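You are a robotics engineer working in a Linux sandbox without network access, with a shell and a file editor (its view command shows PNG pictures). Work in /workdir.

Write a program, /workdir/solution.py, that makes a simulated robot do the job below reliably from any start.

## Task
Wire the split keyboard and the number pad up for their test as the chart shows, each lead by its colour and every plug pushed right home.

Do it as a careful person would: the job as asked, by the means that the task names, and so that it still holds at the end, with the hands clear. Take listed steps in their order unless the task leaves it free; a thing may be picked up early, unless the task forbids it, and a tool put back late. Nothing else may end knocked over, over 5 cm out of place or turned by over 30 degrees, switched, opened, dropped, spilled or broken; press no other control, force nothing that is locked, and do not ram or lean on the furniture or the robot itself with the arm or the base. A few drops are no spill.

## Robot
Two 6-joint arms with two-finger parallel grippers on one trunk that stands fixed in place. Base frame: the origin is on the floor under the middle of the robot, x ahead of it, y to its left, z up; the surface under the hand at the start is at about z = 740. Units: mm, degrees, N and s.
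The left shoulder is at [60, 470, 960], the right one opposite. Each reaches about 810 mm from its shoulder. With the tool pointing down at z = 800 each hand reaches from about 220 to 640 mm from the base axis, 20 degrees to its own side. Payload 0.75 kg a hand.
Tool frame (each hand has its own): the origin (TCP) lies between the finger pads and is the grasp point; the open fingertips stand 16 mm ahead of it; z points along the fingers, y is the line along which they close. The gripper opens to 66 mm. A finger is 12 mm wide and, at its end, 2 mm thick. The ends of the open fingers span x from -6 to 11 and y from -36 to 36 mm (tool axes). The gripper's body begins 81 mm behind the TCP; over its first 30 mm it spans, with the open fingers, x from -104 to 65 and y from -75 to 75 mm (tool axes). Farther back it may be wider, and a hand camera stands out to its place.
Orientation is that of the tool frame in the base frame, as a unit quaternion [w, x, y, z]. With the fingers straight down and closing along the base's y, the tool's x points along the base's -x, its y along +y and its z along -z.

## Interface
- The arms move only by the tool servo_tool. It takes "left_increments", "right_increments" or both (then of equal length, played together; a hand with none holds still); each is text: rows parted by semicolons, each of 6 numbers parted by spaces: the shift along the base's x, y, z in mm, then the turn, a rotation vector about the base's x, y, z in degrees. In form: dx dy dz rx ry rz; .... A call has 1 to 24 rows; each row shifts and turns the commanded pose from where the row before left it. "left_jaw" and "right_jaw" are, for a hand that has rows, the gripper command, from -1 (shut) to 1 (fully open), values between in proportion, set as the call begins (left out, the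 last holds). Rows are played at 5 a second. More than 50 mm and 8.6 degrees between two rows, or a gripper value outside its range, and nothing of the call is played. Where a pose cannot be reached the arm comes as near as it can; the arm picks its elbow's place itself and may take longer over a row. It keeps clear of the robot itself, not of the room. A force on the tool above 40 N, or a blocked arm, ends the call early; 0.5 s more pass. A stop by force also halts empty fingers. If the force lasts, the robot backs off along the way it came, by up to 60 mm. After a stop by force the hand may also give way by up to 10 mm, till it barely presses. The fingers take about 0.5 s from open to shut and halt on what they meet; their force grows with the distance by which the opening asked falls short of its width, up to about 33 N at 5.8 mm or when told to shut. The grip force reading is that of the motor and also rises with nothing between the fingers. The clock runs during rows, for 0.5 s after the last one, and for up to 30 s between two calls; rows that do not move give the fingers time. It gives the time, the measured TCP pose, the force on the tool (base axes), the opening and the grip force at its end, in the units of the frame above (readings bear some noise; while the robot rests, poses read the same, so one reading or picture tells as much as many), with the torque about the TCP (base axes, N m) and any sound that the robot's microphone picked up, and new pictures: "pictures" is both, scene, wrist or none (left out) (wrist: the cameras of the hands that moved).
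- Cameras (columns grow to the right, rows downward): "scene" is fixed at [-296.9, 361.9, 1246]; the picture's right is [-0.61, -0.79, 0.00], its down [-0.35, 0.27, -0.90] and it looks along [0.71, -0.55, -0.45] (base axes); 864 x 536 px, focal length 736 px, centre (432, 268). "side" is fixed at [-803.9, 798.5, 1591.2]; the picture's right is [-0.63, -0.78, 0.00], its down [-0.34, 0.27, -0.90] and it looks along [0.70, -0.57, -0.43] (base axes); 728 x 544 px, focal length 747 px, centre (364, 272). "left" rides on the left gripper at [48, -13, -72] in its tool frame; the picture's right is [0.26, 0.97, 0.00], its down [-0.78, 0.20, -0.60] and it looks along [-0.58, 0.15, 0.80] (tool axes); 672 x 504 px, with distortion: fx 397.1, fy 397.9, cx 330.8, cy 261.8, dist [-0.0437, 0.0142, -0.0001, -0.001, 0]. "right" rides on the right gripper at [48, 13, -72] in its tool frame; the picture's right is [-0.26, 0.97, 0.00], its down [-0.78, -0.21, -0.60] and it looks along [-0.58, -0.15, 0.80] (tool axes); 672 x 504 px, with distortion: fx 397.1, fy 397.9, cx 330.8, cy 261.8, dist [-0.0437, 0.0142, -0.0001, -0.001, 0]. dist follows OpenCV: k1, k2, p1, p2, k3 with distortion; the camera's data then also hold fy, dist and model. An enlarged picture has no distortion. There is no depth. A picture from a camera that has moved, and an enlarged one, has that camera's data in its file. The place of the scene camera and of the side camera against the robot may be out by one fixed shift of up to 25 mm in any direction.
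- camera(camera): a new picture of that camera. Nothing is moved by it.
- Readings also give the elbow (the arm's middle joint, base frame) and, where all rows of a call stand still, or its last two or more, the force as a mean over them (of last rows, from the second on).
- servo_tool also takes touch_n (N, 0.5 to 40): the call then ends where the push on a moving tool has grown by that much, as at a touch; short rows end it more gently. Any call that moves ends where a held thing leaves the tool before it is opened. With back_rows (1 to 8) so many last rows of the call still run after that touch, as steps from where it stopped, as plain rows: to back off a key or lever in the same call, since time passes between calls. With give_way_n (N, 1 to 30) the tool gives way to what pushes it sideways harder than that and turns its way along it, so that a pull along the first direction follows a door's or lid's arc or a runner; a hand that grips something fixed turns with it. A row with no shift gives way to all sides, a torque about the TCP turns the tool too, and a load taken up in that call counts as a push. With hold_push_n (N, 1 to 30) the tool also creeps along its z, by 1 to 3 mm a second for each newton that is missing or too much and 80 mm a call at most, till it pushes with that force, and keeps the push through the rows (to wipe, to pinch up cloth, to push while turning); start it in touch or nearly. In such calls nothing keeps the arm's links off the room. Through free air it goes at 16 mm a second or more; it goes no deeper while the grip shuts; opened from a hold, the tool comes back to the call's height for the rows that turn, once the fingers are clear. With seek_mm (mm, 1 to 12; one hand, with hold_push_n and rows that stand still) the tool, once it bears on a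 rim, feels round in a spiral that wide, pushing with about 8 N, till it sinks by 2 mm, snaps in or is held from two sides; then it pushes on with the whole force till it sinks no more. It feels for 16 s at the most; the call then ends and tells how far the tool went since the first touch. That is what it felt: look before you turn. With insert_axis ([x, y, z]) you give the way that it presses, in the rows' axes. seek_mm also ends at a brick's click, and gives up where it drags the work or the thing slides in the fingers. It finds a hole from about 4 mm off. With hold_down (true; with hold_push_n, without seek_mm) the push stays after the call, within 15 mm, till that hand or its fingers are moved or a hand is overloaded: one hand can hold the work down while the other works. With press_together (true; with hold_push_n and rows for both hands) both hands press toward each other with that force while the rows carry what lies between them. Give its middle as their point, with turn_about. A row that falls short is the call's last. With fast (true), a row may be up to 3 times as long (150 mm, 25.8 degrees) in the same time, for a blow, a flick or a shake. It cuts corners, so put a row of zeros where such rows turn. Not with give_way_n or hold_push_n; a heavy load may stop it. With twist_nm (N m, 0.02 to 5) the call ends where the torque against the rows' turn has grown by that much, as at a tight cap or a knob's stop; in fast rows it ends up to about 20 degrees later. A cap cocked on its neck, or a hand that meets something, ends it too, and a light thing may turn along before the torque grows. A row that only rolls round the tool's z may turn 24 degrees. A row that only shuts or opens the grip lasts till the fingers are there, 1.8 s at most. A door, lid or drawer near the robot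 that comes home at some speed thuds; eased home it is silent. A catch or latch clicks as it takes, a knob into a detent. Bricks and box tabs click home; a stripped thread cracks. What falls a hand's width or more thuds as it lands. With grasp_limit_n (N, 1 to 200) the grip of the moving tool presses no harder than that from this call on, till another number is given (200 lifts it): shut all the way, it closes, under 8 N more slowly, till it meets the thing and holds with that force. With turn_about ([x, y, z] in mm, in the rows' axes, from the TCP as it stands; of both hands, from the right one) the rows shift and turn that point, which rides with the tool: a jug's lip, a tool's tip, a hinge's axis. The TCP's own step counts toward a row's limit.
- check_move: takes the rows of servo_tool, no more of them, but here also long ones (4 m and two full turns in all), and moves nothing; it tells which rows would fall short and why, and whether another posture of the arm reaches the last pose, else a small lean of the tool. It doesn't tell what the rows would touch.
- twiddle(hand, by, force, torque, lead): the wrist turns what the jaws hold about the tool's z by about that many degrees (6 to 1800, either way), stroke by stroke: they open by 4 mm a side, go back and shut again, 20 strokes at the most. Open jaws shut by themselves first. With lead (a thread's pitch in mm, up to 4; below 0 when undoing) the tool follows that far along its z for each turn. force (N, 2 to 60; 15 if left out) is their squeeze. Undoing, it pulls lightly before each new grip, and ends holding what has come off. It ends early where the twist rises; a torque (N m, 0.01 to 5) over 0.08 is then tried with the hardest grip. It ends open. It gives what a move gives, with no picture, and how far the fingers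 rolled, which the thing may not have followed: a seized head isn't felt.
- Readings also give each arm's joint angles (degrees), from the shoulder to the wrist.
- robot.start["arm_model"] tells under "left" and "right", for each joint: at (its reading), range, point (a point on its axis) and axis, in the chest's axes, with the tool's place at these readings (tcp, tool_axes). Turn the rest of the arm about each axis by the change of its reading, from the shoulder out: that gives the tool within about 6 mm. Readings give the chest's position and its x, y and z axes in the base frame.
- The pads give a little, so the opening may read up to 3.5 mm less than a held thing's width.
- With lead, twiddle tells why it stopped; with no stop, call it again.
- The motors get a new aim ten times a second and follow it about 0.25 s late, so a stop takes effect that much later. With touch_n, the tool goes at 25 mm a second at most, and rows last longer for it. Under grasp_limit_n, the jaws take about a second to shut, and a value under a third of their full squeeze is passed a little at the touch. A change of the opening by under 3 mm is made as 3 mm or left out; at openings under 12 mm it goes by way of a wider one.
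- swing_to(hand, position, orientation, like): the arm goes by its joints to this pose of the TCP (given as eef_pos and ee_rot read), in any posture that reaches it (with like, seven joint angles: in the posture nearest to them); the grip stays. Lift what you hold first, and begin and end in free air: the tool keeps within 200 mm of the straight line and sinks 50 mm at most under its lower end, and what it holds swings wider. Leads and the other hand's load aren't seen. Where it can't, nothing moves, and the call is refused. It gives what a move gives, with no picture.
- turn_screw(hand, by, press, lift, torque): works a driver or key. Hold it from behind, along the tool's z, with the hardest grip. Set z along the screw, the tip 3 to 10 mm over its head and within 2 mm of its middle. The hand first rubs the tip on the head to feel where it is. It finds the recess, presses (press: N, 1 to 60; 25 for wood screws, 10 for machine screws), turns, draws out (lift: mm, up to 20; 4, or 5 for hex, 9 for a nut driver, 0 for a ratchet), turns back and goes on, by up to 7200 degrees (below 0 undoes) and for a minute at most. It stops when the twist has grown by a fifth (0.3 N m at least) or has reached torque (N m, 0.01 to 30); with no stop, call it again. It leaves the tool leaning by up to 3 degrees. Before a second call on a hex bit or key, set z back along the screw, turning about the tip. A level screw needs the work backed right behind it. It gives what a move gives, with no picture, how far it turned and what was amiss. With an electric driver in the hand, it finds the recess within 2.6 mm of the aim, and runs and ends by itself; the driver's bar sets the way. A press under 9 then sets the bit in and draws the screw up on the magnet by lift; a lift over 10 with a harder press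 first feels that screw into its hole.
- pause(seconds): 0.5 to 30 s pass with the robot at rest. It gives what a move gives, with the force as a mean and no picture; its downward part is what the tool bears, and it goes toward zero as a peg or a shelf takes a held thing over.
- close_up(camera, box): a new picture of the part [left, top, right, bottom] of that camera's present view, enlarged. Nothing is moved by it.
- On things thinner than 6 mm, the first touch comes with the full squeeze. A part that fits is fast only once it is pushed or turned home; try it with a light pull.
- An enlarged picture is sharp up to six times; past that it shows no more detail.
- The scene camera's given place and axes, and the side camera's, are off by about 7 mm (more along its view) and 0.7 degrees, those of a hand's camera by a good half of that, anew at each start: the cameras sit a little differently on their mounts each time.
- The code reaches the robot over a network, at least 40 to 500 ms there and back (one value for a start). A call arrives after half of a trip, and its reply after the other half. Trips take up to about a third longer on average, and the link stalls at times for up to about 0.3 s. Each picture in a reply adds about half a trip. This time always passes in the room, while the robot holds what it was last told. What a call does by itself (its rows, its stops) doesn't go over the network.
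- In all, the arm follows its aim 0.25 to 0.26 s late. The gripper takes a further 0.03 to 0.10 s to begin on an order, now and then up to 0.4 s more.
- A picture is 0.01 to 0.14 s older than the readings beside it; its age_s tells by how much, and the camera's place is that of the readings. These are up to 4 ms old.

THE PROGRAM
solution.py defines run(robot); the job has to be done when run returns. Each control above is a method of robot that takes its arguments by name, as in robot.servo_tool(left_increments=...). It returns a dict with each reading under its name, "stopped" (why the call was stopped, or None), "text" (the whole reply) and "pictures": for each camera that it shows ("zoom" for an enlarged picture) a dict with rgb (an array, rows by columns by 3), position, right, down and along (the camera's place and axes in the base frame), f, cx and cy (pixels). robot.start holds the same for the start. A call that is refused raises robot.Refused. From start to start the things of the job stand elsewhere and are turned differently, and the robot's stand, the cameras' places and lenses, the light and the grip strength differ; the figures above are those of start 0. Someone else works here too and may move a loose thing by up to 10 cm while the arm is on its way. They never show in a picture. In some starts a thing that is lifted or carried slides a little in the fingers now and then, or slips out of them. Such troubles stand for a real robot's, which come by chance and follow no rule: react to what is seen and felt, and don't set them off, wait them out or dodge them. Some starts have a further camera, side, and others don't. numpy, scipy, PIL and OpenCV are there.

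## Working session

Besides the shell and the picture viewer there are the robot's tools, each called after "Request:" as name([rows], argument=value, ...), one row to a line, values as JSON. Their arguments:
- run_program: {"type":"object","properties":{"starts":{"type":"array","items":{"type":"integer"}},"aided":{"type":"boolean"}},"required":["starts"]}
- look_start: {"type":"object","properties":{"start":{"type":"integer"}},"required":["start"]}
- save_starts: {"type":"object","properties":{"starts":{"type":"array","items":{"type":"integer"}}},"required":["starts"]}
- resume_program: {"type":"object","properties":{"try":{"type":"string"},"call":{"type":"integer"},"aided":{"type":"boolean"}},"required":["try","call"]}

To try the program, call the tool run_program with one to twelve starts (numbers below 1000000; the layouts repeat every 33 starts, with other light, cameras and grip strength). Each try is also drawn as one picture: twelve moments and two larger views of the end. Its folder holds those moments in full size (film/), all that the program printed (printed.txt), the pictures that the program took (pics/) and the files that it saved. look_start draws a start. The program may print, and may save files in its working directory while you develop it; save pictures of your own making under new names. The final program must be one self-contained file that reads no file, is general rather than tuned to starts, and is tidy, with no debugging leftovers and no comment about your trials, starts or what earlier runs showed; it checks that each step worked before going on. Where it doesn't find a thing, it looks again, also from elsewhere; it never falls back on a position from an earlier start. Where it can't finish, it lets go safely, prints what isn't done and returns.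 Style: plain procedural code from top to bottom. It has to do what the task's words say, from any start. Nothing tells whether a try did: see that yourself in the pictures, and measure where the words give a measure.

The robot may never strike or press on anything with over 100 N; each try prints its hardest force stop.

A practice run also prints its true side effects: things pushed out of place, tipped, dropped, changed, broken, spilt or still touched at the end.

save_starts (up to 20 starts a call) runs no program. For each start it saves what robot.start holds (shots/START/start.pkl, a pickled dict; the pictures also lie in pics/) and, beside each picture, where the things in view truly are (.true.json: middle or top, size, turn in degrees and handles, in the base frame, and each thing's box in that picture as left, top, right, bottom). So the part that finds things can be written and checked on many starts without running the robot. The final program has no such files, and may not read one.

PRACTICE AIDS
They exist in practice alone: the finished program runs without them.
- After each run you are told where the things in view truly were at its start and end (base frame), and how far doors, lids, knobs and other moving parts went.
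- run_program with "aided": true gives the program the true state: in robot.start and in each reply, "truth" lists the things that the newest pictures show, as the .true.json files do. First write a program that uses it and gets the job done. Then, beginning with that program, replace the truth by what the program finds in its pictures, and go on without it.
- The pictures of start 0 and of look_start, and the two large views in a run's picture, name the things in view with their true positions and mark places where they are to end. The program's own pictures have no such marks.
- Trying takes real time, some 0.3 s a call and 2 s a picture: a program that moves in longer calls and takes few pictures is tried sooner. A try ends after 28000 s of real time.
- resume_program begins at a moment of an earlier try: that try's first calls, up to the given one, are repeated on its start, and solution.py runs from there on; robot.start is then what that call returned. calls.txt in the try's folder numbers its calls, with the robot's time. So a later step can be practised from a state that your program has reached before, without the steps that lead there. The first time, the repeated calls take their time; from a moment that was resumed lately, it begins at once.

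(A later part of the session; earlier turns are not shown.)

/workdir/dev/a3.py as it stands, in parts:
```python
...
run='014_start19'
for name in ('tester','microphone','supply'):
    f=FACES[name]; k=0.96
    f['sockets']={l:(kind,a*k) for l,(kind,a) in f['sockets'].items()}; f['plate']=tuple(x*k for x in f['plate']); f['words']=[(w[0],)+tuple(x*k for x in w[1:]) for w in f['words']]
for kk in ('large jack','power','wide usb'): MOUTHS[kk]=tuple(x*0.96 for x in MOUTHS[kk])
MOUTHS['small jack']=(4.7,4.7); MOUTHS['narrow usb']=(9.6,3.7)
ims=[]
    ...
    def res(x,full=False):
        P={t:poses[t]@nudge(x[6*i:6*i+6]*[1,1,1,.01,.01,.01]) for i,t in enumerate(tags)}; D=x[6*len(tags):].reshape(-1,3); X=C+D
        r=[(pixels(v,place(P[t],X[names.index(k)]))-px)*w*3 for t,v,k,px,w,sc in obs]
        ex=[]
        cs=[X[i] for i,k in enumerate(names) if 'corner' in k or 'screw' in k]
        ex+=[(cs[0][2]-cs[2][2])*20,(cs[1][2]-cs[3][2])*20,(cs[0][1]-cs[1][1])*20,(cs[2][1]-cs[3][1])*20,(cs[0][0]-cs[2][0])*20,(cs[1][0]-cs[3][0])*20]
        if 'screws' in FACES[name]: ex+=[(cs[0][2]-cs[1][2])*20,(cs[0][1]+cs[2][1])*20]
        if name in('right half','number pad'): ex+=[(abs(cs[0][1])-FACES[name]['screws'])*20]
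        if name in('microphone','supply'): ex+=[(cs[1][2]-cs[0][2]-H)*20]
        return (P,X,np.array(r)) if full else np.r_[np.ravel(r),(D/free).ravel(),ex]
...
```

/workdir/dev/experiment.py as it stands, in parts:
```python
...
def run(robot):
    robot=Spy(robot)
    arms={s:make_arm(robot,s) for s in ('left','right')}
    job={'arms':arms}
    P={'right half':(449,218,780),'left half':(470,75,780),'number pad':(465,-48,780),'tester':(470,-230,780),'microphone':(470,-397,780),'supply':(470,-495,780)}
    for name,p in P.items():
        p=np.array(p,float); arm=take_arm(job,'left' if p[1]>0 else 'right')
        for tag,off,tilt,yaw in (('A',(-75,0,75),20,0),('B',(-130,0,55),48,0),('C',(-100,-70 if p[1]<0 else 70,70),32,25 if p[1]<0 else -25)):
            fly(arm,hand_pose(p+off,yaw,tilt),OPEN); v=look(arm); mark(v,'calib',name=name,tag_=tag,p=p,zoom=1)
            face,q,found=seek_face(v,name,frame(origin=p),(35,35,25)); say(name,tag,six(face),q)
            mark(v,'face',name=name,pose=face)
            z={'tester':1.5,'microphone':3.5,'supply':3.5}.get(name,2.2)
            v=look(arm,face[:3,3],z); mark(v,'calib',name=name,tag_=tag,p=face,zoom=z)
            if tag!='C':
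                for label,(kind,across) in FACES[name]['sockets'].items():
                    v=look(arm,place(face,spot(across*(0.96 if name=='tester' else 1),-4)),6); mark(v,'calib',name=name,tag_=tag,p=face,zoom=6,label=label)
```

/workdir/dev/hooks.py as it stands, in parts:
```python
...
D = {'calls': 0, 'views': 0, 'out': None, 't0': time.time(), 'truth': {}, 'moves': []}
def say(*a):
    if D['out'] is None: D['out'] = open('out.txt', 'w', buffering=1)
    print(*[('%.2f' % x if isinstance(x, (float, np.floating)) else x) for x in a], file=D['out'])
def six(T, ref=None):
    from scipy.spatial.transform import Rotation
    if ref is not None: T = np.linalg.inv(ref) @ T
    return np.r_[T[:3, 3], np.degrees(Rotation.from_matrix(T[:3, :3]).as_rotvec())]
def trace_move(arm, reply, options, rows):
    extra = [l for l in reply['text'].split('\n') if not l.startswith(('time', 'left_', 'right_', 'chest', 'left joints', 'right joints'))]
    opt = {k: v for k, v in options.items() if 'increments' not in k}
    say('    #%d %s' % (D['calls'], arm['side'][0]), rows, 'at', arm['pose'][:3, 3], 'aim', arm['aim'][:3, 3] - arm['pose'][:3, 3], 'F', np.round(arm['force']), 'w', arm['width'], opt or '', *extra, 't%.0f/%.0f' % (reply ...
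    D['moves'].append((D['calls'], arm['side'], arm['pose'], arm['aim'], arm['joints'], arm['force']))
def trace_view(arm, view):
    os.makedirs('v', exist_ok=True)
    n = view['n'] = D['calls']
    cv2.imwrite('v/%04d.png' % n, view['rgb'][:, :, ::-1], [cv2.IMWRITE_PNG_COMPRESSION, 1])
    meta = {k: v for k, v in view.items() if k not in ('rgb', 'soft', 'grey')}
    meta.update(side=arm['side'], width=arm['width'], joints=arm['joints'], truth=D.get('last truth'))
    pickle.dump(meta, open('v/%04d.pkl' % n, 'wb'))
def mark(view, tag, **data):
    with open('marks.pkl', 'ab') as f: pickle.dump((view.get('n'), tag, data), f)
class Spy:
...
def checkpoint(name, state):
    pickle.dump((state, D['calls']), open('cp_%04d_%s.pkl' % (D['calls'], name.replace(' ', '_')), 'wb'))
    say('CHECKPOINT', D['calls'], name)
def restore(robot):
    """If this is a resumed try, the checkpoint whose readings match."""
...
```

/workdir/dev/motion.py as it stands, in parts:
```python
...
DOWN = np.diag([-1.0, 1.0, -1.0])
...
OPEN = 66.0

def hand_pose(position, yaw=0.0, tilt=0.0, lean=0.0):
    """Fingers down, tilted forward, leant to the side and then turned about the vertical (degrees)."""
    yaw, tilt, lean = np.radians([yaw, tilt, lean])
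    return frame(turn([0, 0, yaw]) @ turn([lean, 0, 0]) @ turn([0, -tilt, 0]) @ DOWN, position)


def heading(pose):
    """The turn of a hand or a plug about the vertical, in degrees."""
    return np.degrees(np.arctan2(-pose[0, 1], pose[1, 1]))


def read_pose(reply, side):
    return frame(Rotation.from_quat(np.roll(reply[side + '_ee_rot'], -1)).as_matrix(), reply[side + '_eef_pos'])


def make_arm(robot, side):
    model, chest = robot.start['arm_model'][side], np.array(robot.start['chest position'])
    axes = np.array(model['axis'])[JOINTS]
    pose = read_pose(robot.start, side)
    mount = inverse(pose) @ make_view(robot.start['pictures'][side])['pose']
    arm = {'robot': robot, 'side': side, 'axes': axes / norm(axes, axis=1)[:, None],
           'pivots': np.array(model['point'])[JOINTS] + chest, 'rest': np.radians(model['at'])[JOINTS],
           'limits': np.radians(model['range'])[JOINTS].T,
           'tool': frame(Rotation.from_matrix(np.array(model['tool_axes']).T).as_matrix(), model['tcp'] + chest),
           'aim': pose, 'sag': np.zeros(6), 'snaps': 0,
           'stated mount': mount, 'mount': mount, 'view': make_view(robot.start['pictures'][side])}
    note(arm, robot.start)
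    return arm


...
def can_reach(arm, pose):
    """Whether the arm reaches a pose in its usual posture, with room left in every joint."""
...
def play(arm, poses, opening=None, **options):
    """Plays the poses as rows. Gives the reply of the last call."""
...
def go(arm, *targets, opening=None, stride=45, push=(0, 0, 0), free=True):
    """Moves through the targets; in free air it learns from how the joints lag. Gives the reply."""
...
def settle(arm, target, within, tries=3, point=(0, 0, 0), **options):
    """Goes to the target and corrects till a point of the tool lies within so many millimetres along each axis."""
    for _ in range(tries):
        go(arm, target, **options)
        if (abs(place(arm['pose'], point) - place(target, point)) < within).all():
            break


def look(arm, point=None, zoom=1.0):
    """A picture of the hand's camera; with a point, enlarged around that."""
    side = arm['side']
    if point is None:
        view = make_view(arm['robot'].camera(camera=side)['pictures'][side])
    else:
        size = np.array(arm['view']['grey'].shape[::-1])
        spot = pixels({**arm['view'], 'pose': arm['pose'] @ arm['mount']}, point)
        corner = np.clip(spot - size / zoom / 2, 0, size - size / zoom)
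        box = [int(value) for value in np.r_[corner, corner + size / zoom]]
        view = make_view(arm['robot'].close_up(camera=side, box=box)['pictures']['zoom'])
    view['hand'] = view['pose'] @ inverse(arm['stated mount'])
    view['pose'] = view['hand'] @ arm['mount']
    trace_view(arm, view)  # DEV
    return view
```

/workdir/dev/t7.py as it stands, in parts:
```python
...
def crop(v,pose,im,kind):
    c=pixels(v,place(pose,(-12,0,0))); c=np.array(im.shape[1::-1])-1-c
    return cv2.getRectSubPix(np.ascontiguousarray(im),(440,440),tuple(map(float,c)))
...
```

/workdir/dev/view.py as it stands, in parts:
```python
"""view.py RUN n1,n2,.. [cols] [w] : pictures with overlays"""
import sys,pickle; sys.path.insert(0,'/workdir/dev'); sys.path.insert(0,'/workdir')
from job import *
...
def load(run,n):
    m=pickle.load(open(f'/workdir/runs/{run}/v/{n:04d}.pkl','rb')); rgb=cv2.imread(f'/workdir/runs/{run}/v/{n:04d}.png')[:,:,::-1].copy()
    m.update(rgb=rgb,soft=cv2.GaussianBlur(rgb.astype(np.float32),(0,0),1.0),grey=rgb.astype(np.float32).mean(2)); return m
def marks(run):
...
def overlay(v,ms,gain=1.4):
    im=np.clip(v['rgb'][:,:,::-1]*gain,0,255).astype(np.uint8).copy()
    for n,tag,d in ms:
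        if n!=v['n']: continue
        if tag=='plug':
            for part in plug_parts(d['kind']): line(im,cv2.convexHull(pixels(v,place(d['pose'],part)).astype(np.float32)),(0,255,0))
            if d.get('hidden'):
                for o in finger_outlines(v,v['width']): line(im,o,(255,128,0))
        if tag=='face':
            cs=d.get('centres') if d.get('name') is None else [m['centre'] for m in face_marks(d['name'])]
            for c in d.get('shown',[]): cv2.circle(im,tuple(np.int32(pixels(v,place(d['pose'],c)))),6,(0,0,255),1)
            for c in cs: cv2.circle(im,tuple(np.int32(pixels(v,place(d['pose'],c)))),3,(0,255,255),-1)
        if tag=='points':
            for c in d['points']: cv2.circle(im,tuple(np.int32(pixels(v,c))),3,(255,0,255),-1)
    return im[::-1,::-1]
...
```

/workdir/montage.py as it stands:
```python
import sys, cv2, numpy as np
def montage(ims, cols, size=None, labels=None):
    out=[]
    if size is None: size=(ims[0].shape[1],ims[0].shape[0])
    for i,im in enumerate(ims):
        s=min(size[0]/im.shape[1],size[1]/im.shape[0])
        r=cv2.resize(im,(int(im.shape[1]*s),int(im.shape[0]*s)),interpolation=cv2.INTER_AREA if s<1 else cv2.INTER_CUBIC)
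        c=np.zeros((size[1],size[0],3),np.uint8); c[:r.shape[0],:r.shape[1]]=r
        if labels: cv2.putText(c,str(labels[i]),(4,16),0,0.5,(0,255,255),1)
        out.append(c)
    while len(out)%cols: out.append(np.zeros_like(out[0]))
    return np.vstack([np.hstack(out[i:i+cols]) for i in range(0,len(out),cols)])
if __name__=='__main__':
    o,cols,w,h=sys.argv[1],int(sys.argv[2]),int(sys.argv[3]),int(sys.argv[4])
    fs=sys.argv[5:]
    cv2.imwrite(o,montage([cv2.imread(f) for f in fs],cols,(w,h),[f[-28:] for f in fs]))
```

View /workdir/tmp/m.png

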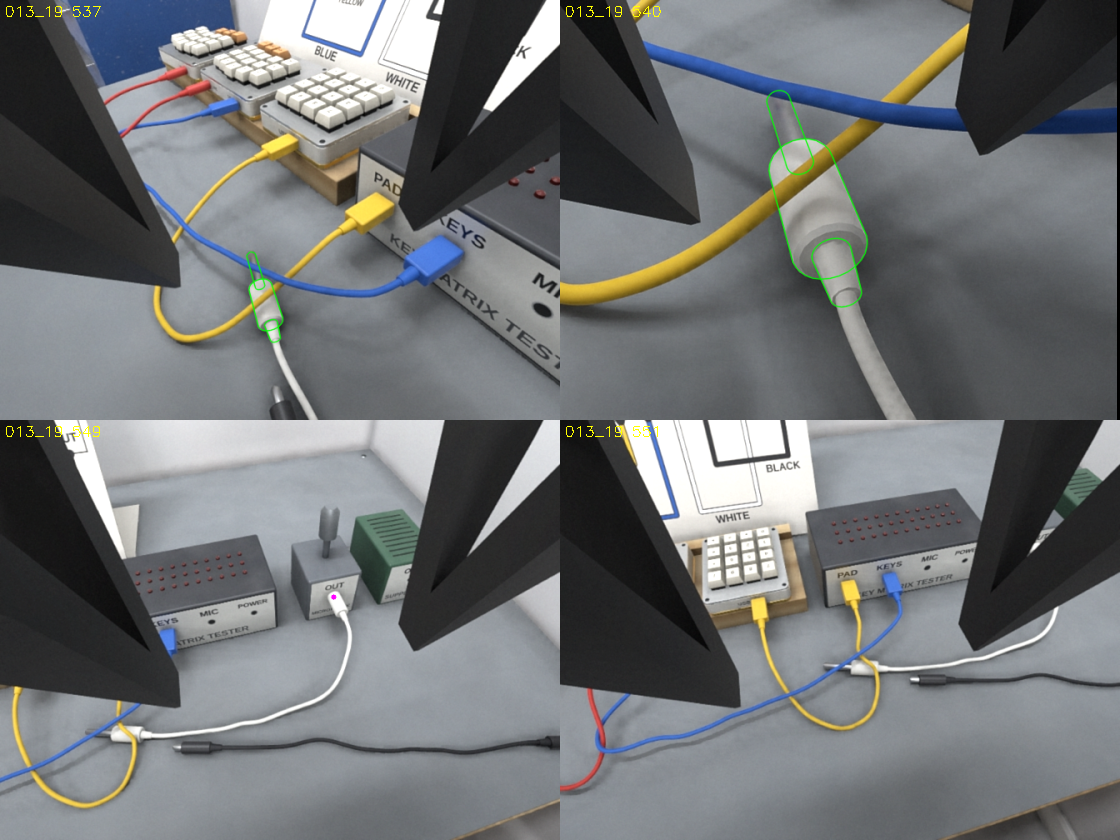

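```bash
cd /workdir; cat > dev/faces.py <<'E'
"""Wires the split keyboard and the number pad up for their test, as the chart shows.

All seeing is done with the hands' cameras. Lengths are in millimetres; a pose is a 4 x 4 matrix in the base frame.
"""
import itertools

import cv2
import numpy as np
from numpy.linalg import inv as inverse, norm
from PIL import Image, ImageDraw, ImageFont
from scipy.spatial.transform import Rotation
import sys; sys.path.insert(0, '/workdir/dev'); from hooks import *  # DEV

# ---------------------------------------------------------------- geometry and pictures


def turn(vector):
    return Rotation.from_rotvec(vector).as_matrix()


def turn_vector(matrix):
    return Rotation.from_matrix(matrix).as_rotvec()


def frame(axes=np.eye(3), origin=(0, 0, 0)):
    pose = np.eye(4)
    pose[:3, :3], pose[:3, 3] = axes, origin
    return pose


def nudge(step):
    """A small change of pose, from a shift and a rotation vector."""
    return frame(turn(step[3:]), step[:3])


def gap(start, end):
    """The step of the nudge that takes one frame to the other."""
    change = inverse(start) @ end
    return np.r_[change[:3, 3], turn_vector(change[:3, :3])]


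def place(pose, points):
    return np.asarray(points, float) @ pose[:3, :3].T + pose[:3, 3]


def moved(pose, shift):
    return frame(pose[:3, :3], pose[:3, 3] + shift)


def heading(pose):
    """The turn of a hand or a plug about the vertical, in degrees."""
    return np.degrees(np.arctan2(-pose[0, 1], pose[1, 1]))


def solve(misses, step, doubt, rounds=4):
    """Robust least squares: misses gives rows of errors in units of their noise; step is expected within doubt of zero."""
    for _ in range(rounds):
        now = misses(step)
        slope = np.stack([(misses(step + 1e-3 * unit) - now).ravel() * 1e3 for unit in np.diag(doubt)], 1)
        change = np.zeros(len(step))
        for width in (8, 4, 2):
            left = now + (slope @ change).reshape(now.shape)
            weighted = slope.T * np.repeat(1 / (1 + (left ** 2).sum(1) / width ** 2), now.shape[1])
            change = -np.linalg.solve(weighted @ slope + np.eye(len(step)), weighted @ now.ravel() + step / doubt)
        step = step + change * doubt
    return step


def make_view(picture):
    """A picture with its camera's data; 'clear' is 1 where nothing on the hand hides the view."""
    rgb = picture['rgb'].astype(np.float32)
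    axes = np.array([picture['right'], picture['down'], picture['along']]).T
    return {'rgb': rgb, 'soft': cv2.GaussianBlur(rgb, (0, 0), 1.0), 'grey': rgb.mean(axis=2),
            'clear': np.ones(rgb.shape[:2], np.float32),
            'pose': frame(Rotation.from_matrix(axes).as_matrix(), picture['position']),
            'focal': np.array([picture['f'], picture.get('fy', picture['f'])]),
            'centre': np.array([picture['cx'], picture['cy']]),
            'dist': np.array(picture.get('dist', np.zeros(5)), float)}


def pixels(view, points):
    local = place(inverse(view['pose']), points)
    flat = np.clip(local[..., :2] / np.maximum(local[..., 2:], 1.0), -2, 2)
    x, y = flat[..., 0], flat[..., 1]
    k1, k2, p1, p2, k3 = view['dist']
    r2 = x * x + y * y
    radial = 1 + r2 * (k1 + r2 * (k2 + r2 * k3))
    bent = np.stack([x * radial + 2 * p1 * x * y + p2 * (r2 + 2 * x * x),
                     y * radial + p1 * (r2 + 2 * y * y) + 2 * p2 * x * y], -1)
    return bent * view['focal'] + view['centre']


def sample(image, spots):
    return cv2.remap(image, spots.astype(np.float32), None, cv2.INTER_LINEAR)


def hiding(view, solids, margin):
    """The view, less what these convex solids hide; the margin is in millimetres at the fingertips."""
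    hidden = np.zeros(view['clear'].shape, np.uint8)
    for corners in solids:
        cv2.fillConvexPoly(hidden, cv2.convexHull(np.int32(np.round(pixels(view, corners)))), 1)
    size = 2 * int(margin * view['focal'][0] / 95) + 1
    return {**view, 'clear': view['clear'] * (cv2.dilate(hidden, np.ones((size, size))) == 0)}


# ---------------------------------------------------------------- the faces of the devices
# A face's frame: origin in its middle, level with the sockets; x into the device, z up.
# Sockets: kind and place across. Words: place across and down, width, height. Screws and plate: half their width.

MOUTHS = {'small jack': (4.7, 4.7), 'large jack': (7.6, 7.6), 'power': (6.7, 6.7),
          'narrow usb': (9.6, 3.7), 'wide usb': (13.2, 5.7)}
FACES = {
    'right half': {'sockets': {'LINK': ('small jack', 35)}, 'screws': 55,
                   'words': [('LINK', 20.05, -0.22, 13.8, 4.5)]},
    'left half': {'sockets': {'LINK': ('small jack', -35), 'USB': ('narrow usb', 35)}, 'screws': 55,
                  'words': [('LINK', -19.7, -0.22, 13.8, 4.5), ('USB', 20.1, -0.22, 13.6, 4.6)]},
    'number pad': {'sockets': {'USB': ('narrow usb', 10)}, 'screws': 41,
                   'words': [('USB', -5.15, -0.22, 13.6, 4.6)]},
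    'tester': {'sockets': {'PAD': ('wide usb', -72), 'KEYS': ('wide usb', -24),
                           'MIC': ('large jack', 24), 'POWER': ('power', 72)}, 'plate': 96,
               'words': [('PAD', -71.8, -15.3, 21.4, 7.6), ('KEYS', -23.9, -15.3, 28.7, 7.8),
                         ('MIC', 23.9, -15.3, 19.1, 7.8), ('POWER', 71.9, -15.2, 32.2, 6.2),
                         ('KEY', -50.4, 25, 23.9, 8.3), ('MATRIX', -12, 25, 44.9, 8.3), ('TESTER', 38.5, 25, 48, 8.3)]},
    'microphone': {'sockets': {'OUT': ('large jack', 0)}, 'plate': 28.05,
                   'words': [('OUT', 0.05, -15.3, 23, 7.8), ('MICROPHONE', -0.2, 25.05, 49.9, 5.4)]},
    'supply': {'sockets': {'OUT': ('power', 0)}, 'plate': 31,
               'words': [('OUT', 0.05, -15.3, 23, 7.8), ('SUPPLY', -8, 25.2, 37.5, 6.8)]},
}
FINE = 6.0  # pixels a millimetre, in pictures of a face


def on_face(across, down, depth=0.0):
    return np.array([depth, -across, -down], float)


def face_marks(device):
    """What there is to know a face by: for each mark its name, its centre, its look and how exactly it can be placed."""
    face, marks = FACES[device], []

    def add(name, centre, ink, error):
        look = -cv2.GaussianBlur(ink.astype(np.float32), (0, 0), 0.25 * FINE)
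        marks.append({'name': name, 'centre': centre, 'look': look, 'error': error})

    def canvas(width, height):
        return np.meshgrid(*[np.arange(-int(size * FINE / 2), int(size * FINE / 2) + 1) / FINE for size in (width, height)])

    def soft(inside):
        return np.clip(inside * FINE + 0.5, 0, 1)

    def oval(width, height, margin):
        u, v = canvas(width + 2 * margin, height + 2 * margin)
        return soft((1 - np.hypot(2 * u / width, 2 * v / height)) * height / 2)

    for text, across, down, width, height in face['words']:
        sheet = Image.new('L', (90 * len(text), 130))
        ImageDraw.Draw(sheet).text((10, 10), text, 255, ImageFont.load_default(80), stroke_width=2)
        size = (int(width * FINE / 2) * 2 + 1, int(height * FINE / 2) * 2 + 1)
        ink = np.array(sheet.crop(sheet.getbbox()).resize(size, Image.BOX)) / 255
        add('word', on_face(across, down), np.pad(ink, int(1.5 * FINE)), 0.2)
    for kind, across in face['sockets'].values():
        width, height = MOUTHS[kind]
        u, v = canvas(width + 4, height + 4)
        slot = soft(width / 2 - abs(u)) * soft(height / 2 - abs(v))
        add('mouth', on_face(across, 0), slot if 'usb' in kind else oval(width, height, 2), 0.06)
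    if 'screws' in face:
        for side, (depth, height) in itertools.product((-1, 1), ((5, 3), (99, 2))):
            add('screw', on_face(side * face['screws'], -11.65, depth), oval(4.5, height, 1.3), 0.15)
    else:
        u, v = canvas(8, 8)
        for side, (level, end) in itertools.product((-1, 1), ((-24.1, -1), (33.65, 1))):
            add('corner', on_face(side * (face['plate'] - 2), level), 1 - soft(2 - side * u) * soft(2 - end * v), 0.1)
    return marks


def flatten(view, layer, face, centre, half_size, density=FINE):
    """A layer of the view as it falls on a plane parallel to the face, around a centre."""
    u, v = np.meshgrid(*[np.arange(-half, half + 1) / density for half in half_size])
    return sample(view[layer], pixels(view, place(face, centre + np.stack([0 * u, -u, -v], -1))))


def half_size_of(mark):
    return np.array(mark['look'].shape[::-1]) // 2


def view_of(views, face, mark):
    """The first of the views that shows the mark, or None."""
    return next((view for view in views
                 if flatten(view, 'clear', face, mark['centre'], half_size_of(mark) // 3, FINE / 3).mean() > 0.9), None)


def likeness(view, face, mark, reach, density=FINE):
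    """How like the mark the picture is, for each shift within reach."""
    half = np.ceil(half_size_of(mark) * density / FINE).astype(int)
    look = cv2.resize(mark['look'], tuple(2 * half + 1), interpolation=cv2.INTER_AREA)
    seen = flatten(view, 'grey', face, mark['centre'], half + np.round(np.array(reach) * density).astype(int), density)
    contrast = cv2.matchTemplate(seen, look - look.mean(), cv2.TM_CCORR) / (look.std() * look.size)
    return cv2.matchTemplate(seen, look, cv2.TM_CCOEFF_NORMED) * np.clip(contrast / 3, 0, 1)


def peak(score):
    """Where a map of scores is highest, counted from its middle, and how high."""
    row, column = np.unravel_index(np.argmax(score), score.shape)
    at = np.array([column, row], float)
    for axis, line in enumerate((score[row], score[:, column])):
        i = int(at[axis])
        if 0 < i < len(line) - 1:
            at[axis] += 0.5 * (line[i - 1] - line[i + 1]) / (line[i - 1] - 2 * line[i] + line[i + 1] - 1e-9)
    return at - np.array(score.shape[::-1]) // 2, score[row, column]


def vote(view, face, marks, reach, density=1.5):
    """The face, slid in its plane to where most of its marks are seen, and how strongly they agree."""
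    slack = np.ones((3, 3))
    total = sum(cv2.dilate(np.clip(likeness(view, face, mark, reach, density) - 0.3, 0, 1) ** 2, slack) * mark['look'].size ** 0.25
                for mark in marks if mark['centre'][0] < 50)
    shift, score = peak(cv2.blur(total, slack.shape))
    return face @ frame(origin=on_face(*shift / density)), score


def fit_face(views, face, marks, reaches, least, doubt, prior=None):
    """The face's pose from its marks, in views from one place; also the marks that agree, with their scores, and how many are in view."""
    prior = face if prior is None else prior
    eye = views[0]['pose'][:3, 3]
    for reach in reaches:
        shown = [(mark, view) for mark in marks if (view := view_of(views, face, mark))]
        found = [(mark, *peak(likeness(view, face, mark, (reach, reach)))) for mark, view in shown]
        found = [(mark, shift / FINE, score) for mark, shift, score in found if score > least]
        if not found:
            return face, [], len(shown)
        centres = np.array([mark['centre'] for mark, _, _ in found])
        errors = np.array([[mark['error'] * max(1, reach)] for mark, _, _ in found])
        seen = place(face, [mark['centre'] + on_face(*shift) for mark, shift, _ in found])

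        def misses(step):
            back = inverse(prior @ nudge(step))
            start, rays = place(back, eye), (seen - eye) @ back[:3, :3].T
            return (centres - start - rays * (centres[:, :1] - start[0]) / rays[:, :1])[:, 1:]

        step = solve(lambda step: misses(step) / errors, gap(prior, face), doubt)
        face = prior @ nudge(step)
    D['misses'] = [(m['name'], m['centre'], miss, s) for (m, _, s), miss in zip(found, misses(step))]  # DEV
    return face, [(mark, score) for (mark, _, score), miss in zip(found, misses(step)) if norm(miss) < 0.7], len(shown)


def seek_face(view, marks, guess, spread):
    """Searches for a face within a spread (depth, across, down) of a guess. Gives its pose and a quality from 0 to 1."""
    ray = guess[:3, 3] - view['pose'][:3, 3]
    steps = int(np.ceil(spread[0] / ray[0] / 0.07))
    tried = [vote(view, moved(guess, ray * (np.exp(0.07 * step) - 1)) @ frame(turn([roll, 0, 0])), marks, spread[1:])
             for step in range(-steps, steps + 1) for roll in np.radians([-6, -3, 0, 3, 6])]
    doubt = np.r_[20, 20, 20, np.radians([3, 3, 6])]
    fits = []
    for face, _ in sorted(tried, key=lambda trial: -trial[1])[:4]:
        prior = frame(guess[:3, :3], face[:3, 3])
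        face = fit_face([view], face, [mark for mark in marks if mark['centre'][0] < 50], (3, 2), 0.55, doubt, prior)[0]
        face, found, shown = fit_face([view], face, marks, (8, 2, 1), 0.55, doubt, prior)
        fits.append((face, sum(score for _, score in found) / max(shown, 5, 0.5 * len(marks))))
    return max(fits, key=lambda fit: fit[1])


def face_patches(views, face, marks):
    """Small pieces of the picture of a face, to know it again by when the fingers hide most of it."""
    patches = []
    for mark in marks:
        wide, high = half_size_of(mark)
        pieces = max(1, round(wide / (3.5 * FINE))) if mark['name'] == 'word' else 1
        for piece in range(pieces):
            patch = {**mark, 'centre': mark['centre'] + on_face((2 * piece + 1 - pieces) * wide / pieces / FINE, 0),
                     'look': mark['look'][:, :2 * (wide // pieces) + 1], 'error': 0.06 if mark['name'] == 'mouth' else 0.1}
            if view := view_of(views, face, patch):
                patch['look'] = flatten(view, 'grey', face, patch['centre'], half_size_of(patch))
                if patch['look'].std() > 2 and patch['look'].min() > 0:
                    patches.append(patch)
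    return patches
E
cat > dev/plugs.py <<'E'
from faces import *  # DEV

# ---------------------------------------------------------------- the plugs
# A plug's frame: origin in its shoulder, where the pin leaves the body; x toward the tip, z up.

TABLE = 740.0
BODY, BOOT = 28.0, 10.0  # the lengths of a plug's body and of the boot behind it
MIDDLE = np.array([-BODY / 2, 0, 0])
BODIES = {'small jack': (10.87, 10.87), 'large jack': (14.83, 14.83), 'power': (11.86, 11.86),
          'narrow usb': (15, 8.9), 'wide usb': (16, 9.9)}  # width, height
PINS = {'small jack': (14, 3.4, 3.4), 'large jack': (30, 6.25, 6.25), 'power': (9.5, 5.5, 5.5),
        'narrow usb': (6.5, 8.3, 2.6), 'wide usb': (9, 12, 4.6)}  # length, width, height
TINTS = {'red': (1, -1, 0), 'yellow': (0, 1, -1), 'blue': (-1, 0, 1),
         'white': (1 / 3, 1 / 3, 1 / 3), 'black': (-1 / 3, -1 / 3, -1 / 3)}  # mixes of red, green and blue that grow with each colour


def plug_parts(kind):
    """The corner points of the convex parts of a plug: body, boot and pin."""
    (width, height), (length, broad, thick) = BODIES[kind], PINS[kind]
    angles = np.radians(np.arange(0, 360, 15) + 7.5)
    circle = np.stack([np.cos(angles), np.sin(angles)], 1)

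    def ring(x, width, height, radius):
        return np.c_[np.full(len(angles), x), np.sign(circle) * [width / 2 - radius, height / 2 - radius] + radius * circle]

    flat = 'usb' in kind
    bevel = 1.4 if flat else 1.1
    body = [ring(x, width - 2 * less, height - 2 * less, (bevel if flat else width / 2) - less)
            for depth, less in ((0, bevel), (0.3 * bevel, 0.3 * bevel), (bevel, 0)) for x in (-depth, depth - BODY)]
    boot = [ring(x, 2 * radius, 2 * radius, radius) for x, radius in ((-BODY, 3.8), (-BODY - BOOT, 2.8))]
    pin = [ring(x, broad - 2 * less, thick - 2 * less, 0.1 if flat else broad / 2 - less)
           for x, less in ((0, 0), (length - 2, 0), (length, 0.7 if flat else 0.25 * broad))]
    return [np.vstack(part) for part in (body, boot, pin)]


def outline(view, pose, parts, spacing):
    """Points on the visible outline of a plug, their outward directions in the picture, and which lie on the pin."""
    shown = [pixels(view, place(pose, part)).astype(np.float32) for part in parts]
    hulls = [cv2.convexHull(spots, returnPoints=False)[:, 0] for spots in shown]
    rims = [spots[hull] for spots, hull in zip(shown, hulls)]
    from_ahead = place(inverse(pose), view['pose'][:3, 3])[0] > 0
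    rows = []
    for index, (part, hull, rim) in enumerate(zip(parts, hulls, rims)):
        covers = rims[:1] if index else rims[1:2 + from_ahead]
        ring = np.vstack([rim, rim[:1]])
        run = np.r_[0, np.cumsum(norm(np.diff(ring, axis=0), axis=1))]
        for at in np.arange(spacing / 2, run[-1], spacing):
            k = np.searchsorted(run, at) - 1
            share = (at - run[k]) / (run[k + 1] - run[k])
            out = (ring[k + 1] - ring[k])[::-1] * [1, -1] / (run[k + 1] - run[k])
            probe = tuple(map(float, ring[k] + share * (ring[k + 1] - ring[k]) + 2 * out))
            point = part[hull[k]] * (1 - share) + part[hull[(k + 1) % len(hull)]] * share
            if point[0] > 0.5 - BODY - BOOT and all(cv2.pointPolygonTest(cover, probe, False) < 0 for cover in covers):
                rows.append(np.r_[point, out, index])
    rows = np.array(rows)
    return rows[:, :3], rows[:, 3:5], rows[:, 5] == 2


def find_edges(view, colour, spots, outs, on_pin, reach):
    """For each point of an outline: where the nearest sharp edge lies, how sharp it is (0 to 1), and whether it is in view."""
    steps = np.arange(-int(reach) - 2, int(reach) + 3)
    sides = np.stack([-outs[:, 1], outs[:, 0]], 1)
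    grid = spots[:, None] + steps[None, :, None] * outs[:, None]
    rgb = np.mean([cv2.remap(view['soft'], (grid + k * sides[:, None]).astype(np.float32), None, cv2.INTER_LINEAR,
                             borderMode=cv2.BORDER_REPLICATE) for k in (-3, -1.5, 0, 1.5, 3)], 0)
    level, own = rgb.mean(2), rgb @ TINTS[colour]
    fall = np.where(on_pin[:, None], abs(level[:, :-2] - level[:, 2:]), own[:, :-2] - own[:, 2:]) / (level.mean(1, keepdims=True) + 15)
    crests = np.clip(fall[:, 1:-1], 0, None) * (fall[:, 1:-1] >= fall[:, :-2]) * (fall[:, 1:-1] > fall[:, 2:])
    best = np.argmax(np.sqrt(crests) * np.exp(-0.5 * (steps[2:-2] / reach) ** 2), 1)
    rows = np.arange(len(spots))
    before, at, after = (fall[rows, best + k] for k in range(3))
    offset = steps[2:-2][best] + np.clip(0.5 * (before - after) / (before - 2 * at + after - 1e-9), -1, 1)
    shown = sample(view['clear'], spots[:, None] + np.array([-3, 3])[:, None] * outs[:, None]).min(1) > 0.99
    return spots + outs * offset[:, None], shown * crests[rows, best] ** 2 / (crests[rows, best] ** 2 + 0.06 ** 2), shown


def fit_plug(view, kind, colour, guess, doubt):
    """The pose of a plug from its outline, and the share of that outline that the picture bears out."""
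    parts, middle, step = plug_parts(kind), frame(origin=MIDDLE), np.zeros(6)

    def posed(step):
        return guess @ middle @ nudge(step) @ inverse(middle)

    def offsets(step):
        return ((pixels(view, place(posed(step), points)) - edges) * outs).sum(1) / scale

    for reach in (3, 2, 1.5, 1, 0.6, 0.4):
        scale = view['focal'][0] / norm(posed(step)[:3, 3] - view['pose'][:3, 3])
        points, outs, on_pin = outline(view, posed(step), parts, 1.2 * scale)
        edges, sharp, shown = find_edges(view, colour, pixels(view, place(posed(step), points)), outs, on_pin, max(2, reach * scale))
        weight = sharp * np.where(on_pin, 0.6 if 'usb' in kind else 0.3, 1) / (reach / 4)
        step = solve(lambda step: (offsets(step) * weight)[:, None], step, doubt, 2)
    return posed(step), (sharp * np.exp(-0.5 * (offsets(step) / 0.25) ** 2)).sum() / max(shown.sum(), 0.3 * len(shown))


def colour_share(rgb, colour):
    """From 0 to 1: whether a pixel of a map of the table has a lead's colour."""
    light = rgb.mean(2)
    if colour not in ('white', 'black'):
        return np.clip((rgb @ TINTS[colour] / (light + 8) - (0.5 if colour == 'red' else 0.3)) / 0.2, 0, 1)
    plain = np.clip((0.45 - np.ptp(rgb, axis=2) / (light + 10)) / 0.1, 0, 1) * (light > 0)
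    usual = np.percentile(light[plain > 0.5], 60) if plain.max() > 0.5 else 100
    table = cv2.medianBlur(np.clip(light, 0.7 * usual, min(255, 1.3 * usual)).astype(np.uint8), 51) + 1.0
    share = plain * np.clip((light / table - 1.1) / 0.25 if colour == 'white' else (0.75 - light / table) / 0.2, 0, 1)
    return cv2.morphologyEx(share, cv2.MORPH_CLOSE, np.ones((5, 5) if colour == 'black' else (3, 3)))


def table_maps(view, colour, low, high, level):
    """Maps of a level plane, a millimetre to the pixel (rows along x): a lead's own colour, other leads' colours, what is out of view."""
    x, y = np.meshgrid(np.arange(low[0], high[0]), np.arange(low[1], high[1]), indexing='ij')
    spots = pixels(view, np.stack([x, y, 0 * x + level], -1))
    clear = sample(view['clear'], spots) > 0.99
    rgb = sample(view['rgb'], spots) * clear[..., None]
    shares = {name: colour_share(rgb, name).astype(np.float32) for name in TINTS}
    return shares.pop(colour), np.max(list(shares.values()), 0), np.float32(~clear)


def spot_plugs(view, kind, colour, low, high):
    """Where plugs of a colour seem to lie in a part of the table: (score, pose), the best first."""
    width, height = BODIES[kind]
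    own, others, unseen = table_maps(view, colour, low, high, TABLE + height / 2)
    maybe = np.maximum(own, np.maximum(0.75 * others, 0.5 * unseen))
    seeds = 2 * np.argwhere(((cv2.blur(maybe, (7, 7)) > 0.65) & (cv2.blur(own, (15, 15)) > 0.3))[::2, ::2])
    if not len(seeds):
        return []
    end, side = BODY / 2, width / 2
    # Zones around the body's middle (from and to, along and across) that should have the colour or lack it, each with a weight.
    filled = [(3 - end, 0, 2 - side, side - 2, 0.7), (0, end - 3, 2 - side, side - 2, 0.7), (-end - 14, -end - 4, -1, 1, 0.5)]
    empty = [(end + 36, end + 50, -3, 3, 0.3)]
    for sign in (-1, 1):
        empty += [(-end, end, sign * (side + 4), sign * (side + 7), 0.4), (-end - 14, -end - 5, sign * 5, sign * 8, 0.5),
                  (end + 5, end + 12, sign * 5, sign * 8, 0.5)]
    yaws = np.radians(np.arange(0, 360, 10))
    scores = np.ones((len(seeds), len(yaws)))
    for zones, wrong in ((filled, 1 - maybe), (empty, own)):
        grid = np.vstack([np.stack(np.meshgrid(np.linspace(*zone[:2], 5), np.linspace(*zone[2:4], 3)), -1).reshape(-1, 2) for zone in zones])
        weights = np.repeat([zone[4] / 15 for zone in zones], 15)
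        for k, yaw in enumerate(yaws):
            scores[:, k] -= sample(wrong, (seeds[:, None] + grid @ turn([0, 0, yaw])[:2, :2].T)[..., ::-1]) @ weights
    best, found = scores.max(1), []
    for index in np.argsort(-best)[:np.sum(best > 0.45)]:
        if all(norm(seeds[index] - seeds[other]) > 16 for other in found):
            found.append(index)
    return [(best[k], frame(turn([0, 0, yaws[scores[k].argmax()]]), np.r_[seeds[k] + low, TABLE + height / 2]) @ frame(origin=-MIDDLE))
            for k in found]
E
cat > dev/fingers.py <<'E'
from plugs import *  # DEV

# ---------------------------------------------------------------- the fingers, in the tool frame

TOE, HEEL = np.array([-2.1, 0, 15.7]), np.array([7.6, 0, 16])  # the corners of a fingertip, far from the camera and near it
PINCH = np.array([2.75, 0, 11.5])  # where the axis of a held plug passes between the fingertips
FINGER = np.array([TOE, HEEL, (-2.1, 2.1, 15.7), (7.6, 2.1, 16), (-9, 1.9, -4), (11.9, 10.2, -4), (-19.5, 4.8, -34),
                   (16, 3.4, -24), (16.2, 18.3, -24), (-28, 7, -58), (20, 7, -50), (22, 36, -58)])  # y counts from its pad


def both_fingers(points, width):
    return [(points + (0, width / 2, 0)) * (1, side, 1) for side in (1, -1)]


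def fit_mount(view, width):
    """The camera's true place on the hand, from the outline of the fingertips in a view given in the tool frame, and a quality."""
    near, far = both_fingers(FINGER[[[4, 0], [0, 1], [3, 5]]], width)
    lines = np.vstack([near, far[:, ::-1]])
    points = (lines[:, :1] + np.diff(lines, axis=1) * np.linspace(0.1, 0.9, 12)[:, None]).reshape(-1, 3)
    along = np.diff(pixels(view, lines), axis=1)[:, 0]
    outs = np.repeat(along[:, ::-1] * [1, -1] / norm(along, axis=1)[:, None], 12, 0)
    local = place(inverse(view['pose']), points)
    shifts = np.mgrid[-11:11.1:0.8, -11:11.1:0.8, -18:18.1:2].reshape(3, -1).T
    spots = pixels(view, place(view['pose'], local + shifts[:, None]))
    light = np.log(view['soft'].mean(2) + 8)
    contrast = np.clip(sample(light, spots + 3 * outs) - sample(light, spots - 3 * outs), -0.2, 0.2).mean(1)
    step = np.r_[shifts[contrast.argmax()], 0, 0, 0]

    def seen(step):
        return pixels(view, place(view['pose'] @ nudge(step), local))

    def misses(step):
        return (((seen(step) - edges) * outs).sum(1) * sharp * 4 / reach)[:, None]

    for reach in (6, 4, 3):
        edges, sharp, _ = find_edges(view, 'black', seen(step), outs, np.zeros(len(outs), bool), reach)
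        step = solve(misses, step, np.r_[4, 4, 6, np.radians([0.3] * 3)], 2)
    return view['pose'] @ inverse(nudge(step)), np.mean(sharp * (abs(misses(step)[:, 0]) < 1))
E
python3 - <<'E'
s=open('dev/motion.py').read()
a=s.index("def heading(pose)"); b=s.index("def read_pose")
s=s[:a]+s[b:]
s=s.replace("""    view['pose'] = view['hand'] @ arm['mount']
""","""    view['pose'] = view['hand'] @ arm['mount']
    view = hiding(view, [place(view['hand'], finger) for finger in both_fingers(FINGER, arm['width'])], 0.4)
""")
open('dev/motion.py','w').write(s)
s=open('dev/hooks.py').read()
s=s.replace("view['rgb'][:, :, ::-1], [","view['rgb'][:, :, ::-1].astype(np.uint8), [").replace("('rgb', 'soft', 'grey')","('rgb', 'soft', 'grey', 'clear')").replace("def mark(view","def jot(view")
s=s.replace("    opt = {k: v for k, v in options.items() if 'increments' not in k}","    extra = [l[:90] for l in extra if not l.startswith('stops so far')]; opt = {k: v for k, v in options.items() if 'increments' not in k and 'jaw' not in k}")
open('dev/hooks.py','w').write(s)
s=open('dev/view.py').read()
s=s.replace("m.update(rgb=rgb,soft=cv2.GaussianBlur(rgb.astype(np.float32),(0,0),1.0),grey=rgb.astype(np.float32).mean(2)); return m",
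"rgb=rgb.astype(np.float32); m.update(rgb=rgb,soft=cv2.GaussianBlur(rgb,(0,0),1.0),grey=rgb.mean(2),clear=np.ones(rgb.shape[:2],np.float32))\n    return hiding(m,[place(m['hand'],f) for f in both_fingers(FINGER,m['width'])],0.4)")
s=s.replace("for o in finger_outlines(v,v['width']): line(im,o,(255,128,0))","for f in both_fingers(FINGER,v['width']): line(im,cv2.convexHull(pixels(v,place(v['hand'],f)).astype(np.float32)),(255,128,0))")
s=s.replace("""cs=d.get('centres') if d.get('name') is None else [m['centre'] for m in face_marks(d['name'])]""","cs=d.get('centres',[])")
open('dev/view.py','w').write(s)
E
cat > dev/job.py <<'E'
from motion import *  # DEV

# ---------------------------------------------------------------- the devices

ROW = {'right half': (-8, 452, 0), 'left half': (0, 305, 0), 'number pad': (-8, 178, 0),
       'tester': (0, 0, 0), 'microphone': (0, -167, 0), 'supply': (0, -270, 0)}  # roughly where the faces stand, from the tester's
SOCKET_HEIGHT = 780.0
PARK = {'left': (280, 330, 1000), 'right': (280, -470, 1000)}
CARRY = 825.0  # a height of the hand at which it clears the leads and the plugs that are in


def fly(arm, target, opening=None):
    """Takes the empty hand to a pose in free air, over all that lies between."""
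    start = arm['pose']
    level = max(900.0, min(start[2, 3], target[2, 3]))
    near = norm(start[:2, 3] - target[:2, 3]) < 110 and abs(heading(start) - heading(target)) < 30
    over = [moved(pose, (0, 0, level - pose[2, 3])) for pose in (start, target) if pose[2, 3] < level - 5 and not near]
    return go(arm, *over, target, opening=opening)


def take_arm(job, side):
    """Gives the arm of this side, with the other one out of its way."""
    other = job['arms']['right' if side == 'left' else 'left']
    if norm(other['pose'][:3, 3] - PARK[other['side']]) > 30:
        fly(other, hand_pose(PARK[other['side']]))
    return job['arms'][side]


def calibrate(arm):
    """Finds where the camera sits on the hand, from the fingertips in the mean of some pictures of the table."""
    pictures = []
    for step in range(6):
        x, y, z = PARK[arm['side']]
        fly(arm, hand_pose((x + 20 * step, y - np.sign(y) * 50 * step, z - 20), 0, -15), OPEN)
        pictures.append(look(arm)['soft'])
        if step > 0:
            mount, quality = fit_mount({**arm['view'], 'soft': np.mean(pictures, 0), 'pose': arm['stated mount']}, arm['width'])
            say('mount', arm['side'], six(mount, arm['stated mount']), quality)  # DEV
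            if quality > 0.93 - 0.06 * step:
                arm['mount'] = mount
                return


def serving(job, point):
    """The arm, and the least tilt of its hand, with which a point near the faces can be worked on."""
    for tilt in (20, 25, 30, 35):
        for side in ('left', 'right') if point[1] > -40 else ('right', 'left'):
            if all(can_reach(job['arms'][side], hand_pose(point + shift, 0, tilt)) for shift in ((-5, 0, 10), (-70, 0, 72))):
                return side, tilt
    return 'left' if point[1] > 0 else 'right', 35


def find_row(job):
    """Finds the tester, and from it roughly where the other devices stand. Tells whether it was found."""
    arm = take_arm(job, 'right')
    for x, y in itertools.product((280, 350, 220), (-260, -330, -190)):
        fly(arm, hand_pose((x, y, 920), 0, 10), OPEN)
        face, quality = seek_face(look(arm), face_marks('tester'), frame(origin=(x + 200, y, SOCKET_HEIGHT)), (110, 70, 40))
        say('tester', six(face), quality)  # DEV
        if quality > 0.5:
            job['places'] = {device: face[:3, 3] + shift for device, shift in ROW.items()}
            return True
    return False


def find_face(job, arm, device, across, tilt):
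    """Looks at a device from near by, with the hand before a point of its face. Gives the last view and the face's pose, or None."""
    marks, usual = face_marks(device), (-70, 0, 72)
    for shift, spread in ((usual, (35, 35, 25)), ((-130, 0, 120), (90, 110, 40)), ((-100, 50, 100), (80, 80, 30))):
        guess = frame(origin=job['places'][device])
        for _ in range(3):
            fly(arm, hand_pose(place(guess, on_face(across, 0)) + shift, 0, tilt), OPEN)
            view = look(arm)
            face, quality = seek_face(view, marks, guess, spread)
            say('survey', device, six(face), quality)  # DEV
            jot(view, 'face', pose=face, centres=[m['centre'] for m in marks])  # DEV
            if quality < 0.5:
                break
            job['places'][device] = face[:3, 3]
            if shift == usual and norm(face[:3, 3] - guess[:3, 3]) < 22:
                return view, face
            guess, shift, spread = frame(origin=face[:3, 3]), usual, (20, 20, 20)
    return None


def push_to_rail(job, device):
    """Slides a keyboard back against the rail of its tray, which is to take the push on its plugs."""
    side, tilt = serving(job, job['places'][device])
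    arm, tilt = take_arm(job, side), max(tilt, 25)
    seen = find_face(job, arm, device, 0, tilt)
    if seen is None:
        return
    hand = hand_pose((0, 0, 0), 0, tilt)
    hand = moved(hand, seen[1][:3, 3] - place(hand, TOE))
    go(arm, moved(hand, (-25, 0, 10)), moved(hand, (-14, 0, 0)), opening=44)
    go(arm, hand, stride=6, free=False)
    for _ in range(16):
        slid = arm['pose'][0, 3] - hand[0, 3]
        stopped = go(arm, moved(hand, (slid + 9, 0, 0)), stride=5, push=(8, 0, 0), free=False)['stopped']
        if stopped or arm['pose'][0, 3] - hand[0, 3] < slid + 3:
            break
    slid = arm['pose'][0, 3] - hand[0, 3]
    say('pushed', device, slid, arm['pose'][:3, 3] - hand[:3, 3])  # DEV
    job['places'][device] = seen[1][:3, 3] + (slid, 0, 0)
    go(arm, moved(hand, (slid - 12, 0, 0)), moved(hand, (slid - 50, 0, 70)))


def mouth_of(socket):
    return socket['face'] @ frame(origin=on_face(socket['across'], 0))


def survey(job, socket):
    """Looks at a socket with the empty hand that is to serve it, and notes its pose and the look of the face around it."""
    device, marks = socket['device'], face_marks(socket['device'])
    socket['side'], socket['tilt'] = serving(job, job['places'][device] + on_face(socket['across'], 0))
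    arm = take_arm(job, socket['side'])
    seen = find_face(job, arm, device, socket['across'], socket['tilt'])
    if seen is not None:
        view, face = seen
        views = [look(arm, place(face, on_face(socket['across'], 0)), 2.3), view]
        doubt = np.r_[10, 10, 10, np.radians([2.5, 2.5, 3])]
        socket['face'] = fit_face(views, face, marks, (1.5, 1), 0.55, doubt, frame(origin=face[:3, 3]))[0]
        socket['patches'] = face_patches(views, socket['face'], marks)
        say('socket', device, socket['label'], socket['side'], socket['tilt'], six(socket['face']), len(socket['patches']), [m[2] for m in D['misses'] if m[0] == 'mouth' and abs(m[1][1] + socket['across']) < 1])  # DEV


# ---------------------------------------------------------------- plugs on the table

HOLD = 17.0  # how far behind its shoulder a plug is held
CORD = 4.5  # the thickness of a lead


def grasp_pose(plug, tilt, turned=0, behind=HOLD):
    """The hand's pose for taking a plug or its cord off the table, with the fingertips just down on the table."""
    hand = hand_pose((0, 0, 0), heading(plug['pose']) + turned, tilt)
    pinch = place(plug['pose'], (-behind, 0, 0)) - place(hand, PINCH)
    table = place(plug['pose'], MIDDLE)[2] - BODIES[plug['kind']][1] / 2
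    return moved(hand, (*pinch[:2], table - place(hand, [TOE, HEEL])[:, 2].min()))


def backed(hand, back, up):
    return moved(hand, turn([0, 0, np.radians(heading(hand))]) @ (-back, 0, up))


def can_take(arm, hand):
    return all(can_reach(arm, pose) for pose in (hand, backed(hand, 15, 32), backed(hand, 0, 70)))


def row_line(job, y):
    """How far ahead the devices' faces stand at this place along the row."""
    places = np.array(sorted(job['places'].values(), key=lambda point: point[1]))
    return np.interp(y, places[:, 1], places[:, 0])


def is_cramped(job, pose, behind=HOLD):
    """Whether a plug lies so near the devices that the open fingers don't fit around it."""
    pinch = place(pose, (-behind, 0, 0))
    return row_line(job, pinch[1]) - pinch[0] < 20 + 45 * abs(pose[1, 0]) + 45 * max(0, -pose[0, 0])


def crowding(plug, pose, behind=HOLD):
    """How much of the place where the fingers would come down on a plug at this pose is taken by other leads (0 to 1)."""
    side = (BODIES[plug['kind']][0] if behind < BODY else CORD) / 2 + 8
    along, across = np.meshgrid(np.linspace(-8, 8, 9) - behind, np.linspace(-side, side, 15))
    spots = place(pose, np.stack([along, across, 0 * along], -1))[..., :2] - plug['map corner']
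    return sample(plug['map'], spots[..., ::-1]).mean()


def see_plug(view, colour, kinds, near, radius):
    """The plug of this colour that lies within a radius of a point, or None."""
    fits = []
    for _, guess in spot_plugs(view, kinds[0], colour, np.int32(near[:2] - radius - 60), np.int32(near[:2] + radius + 60))[:3]:
        if norm(place(guess, MIDDLE)[:2] - near[:2]) < radius:
            for kind, flip in itertools.product(sorted(set(kinds)), (np.eye(4), frame(turn([0, 0, np.pi]), 2 * MIDDLE))):
                pose, quality = fit_plug(view, kind, colour, guess @ flip, np.r_[10, 10, 10, np.radians([4, 4, 10])])
                say('   candidate', kind, six(pose), quality)  # DEV
                if quality > 0.45 and pose[2, 3] < TABLE + 24:
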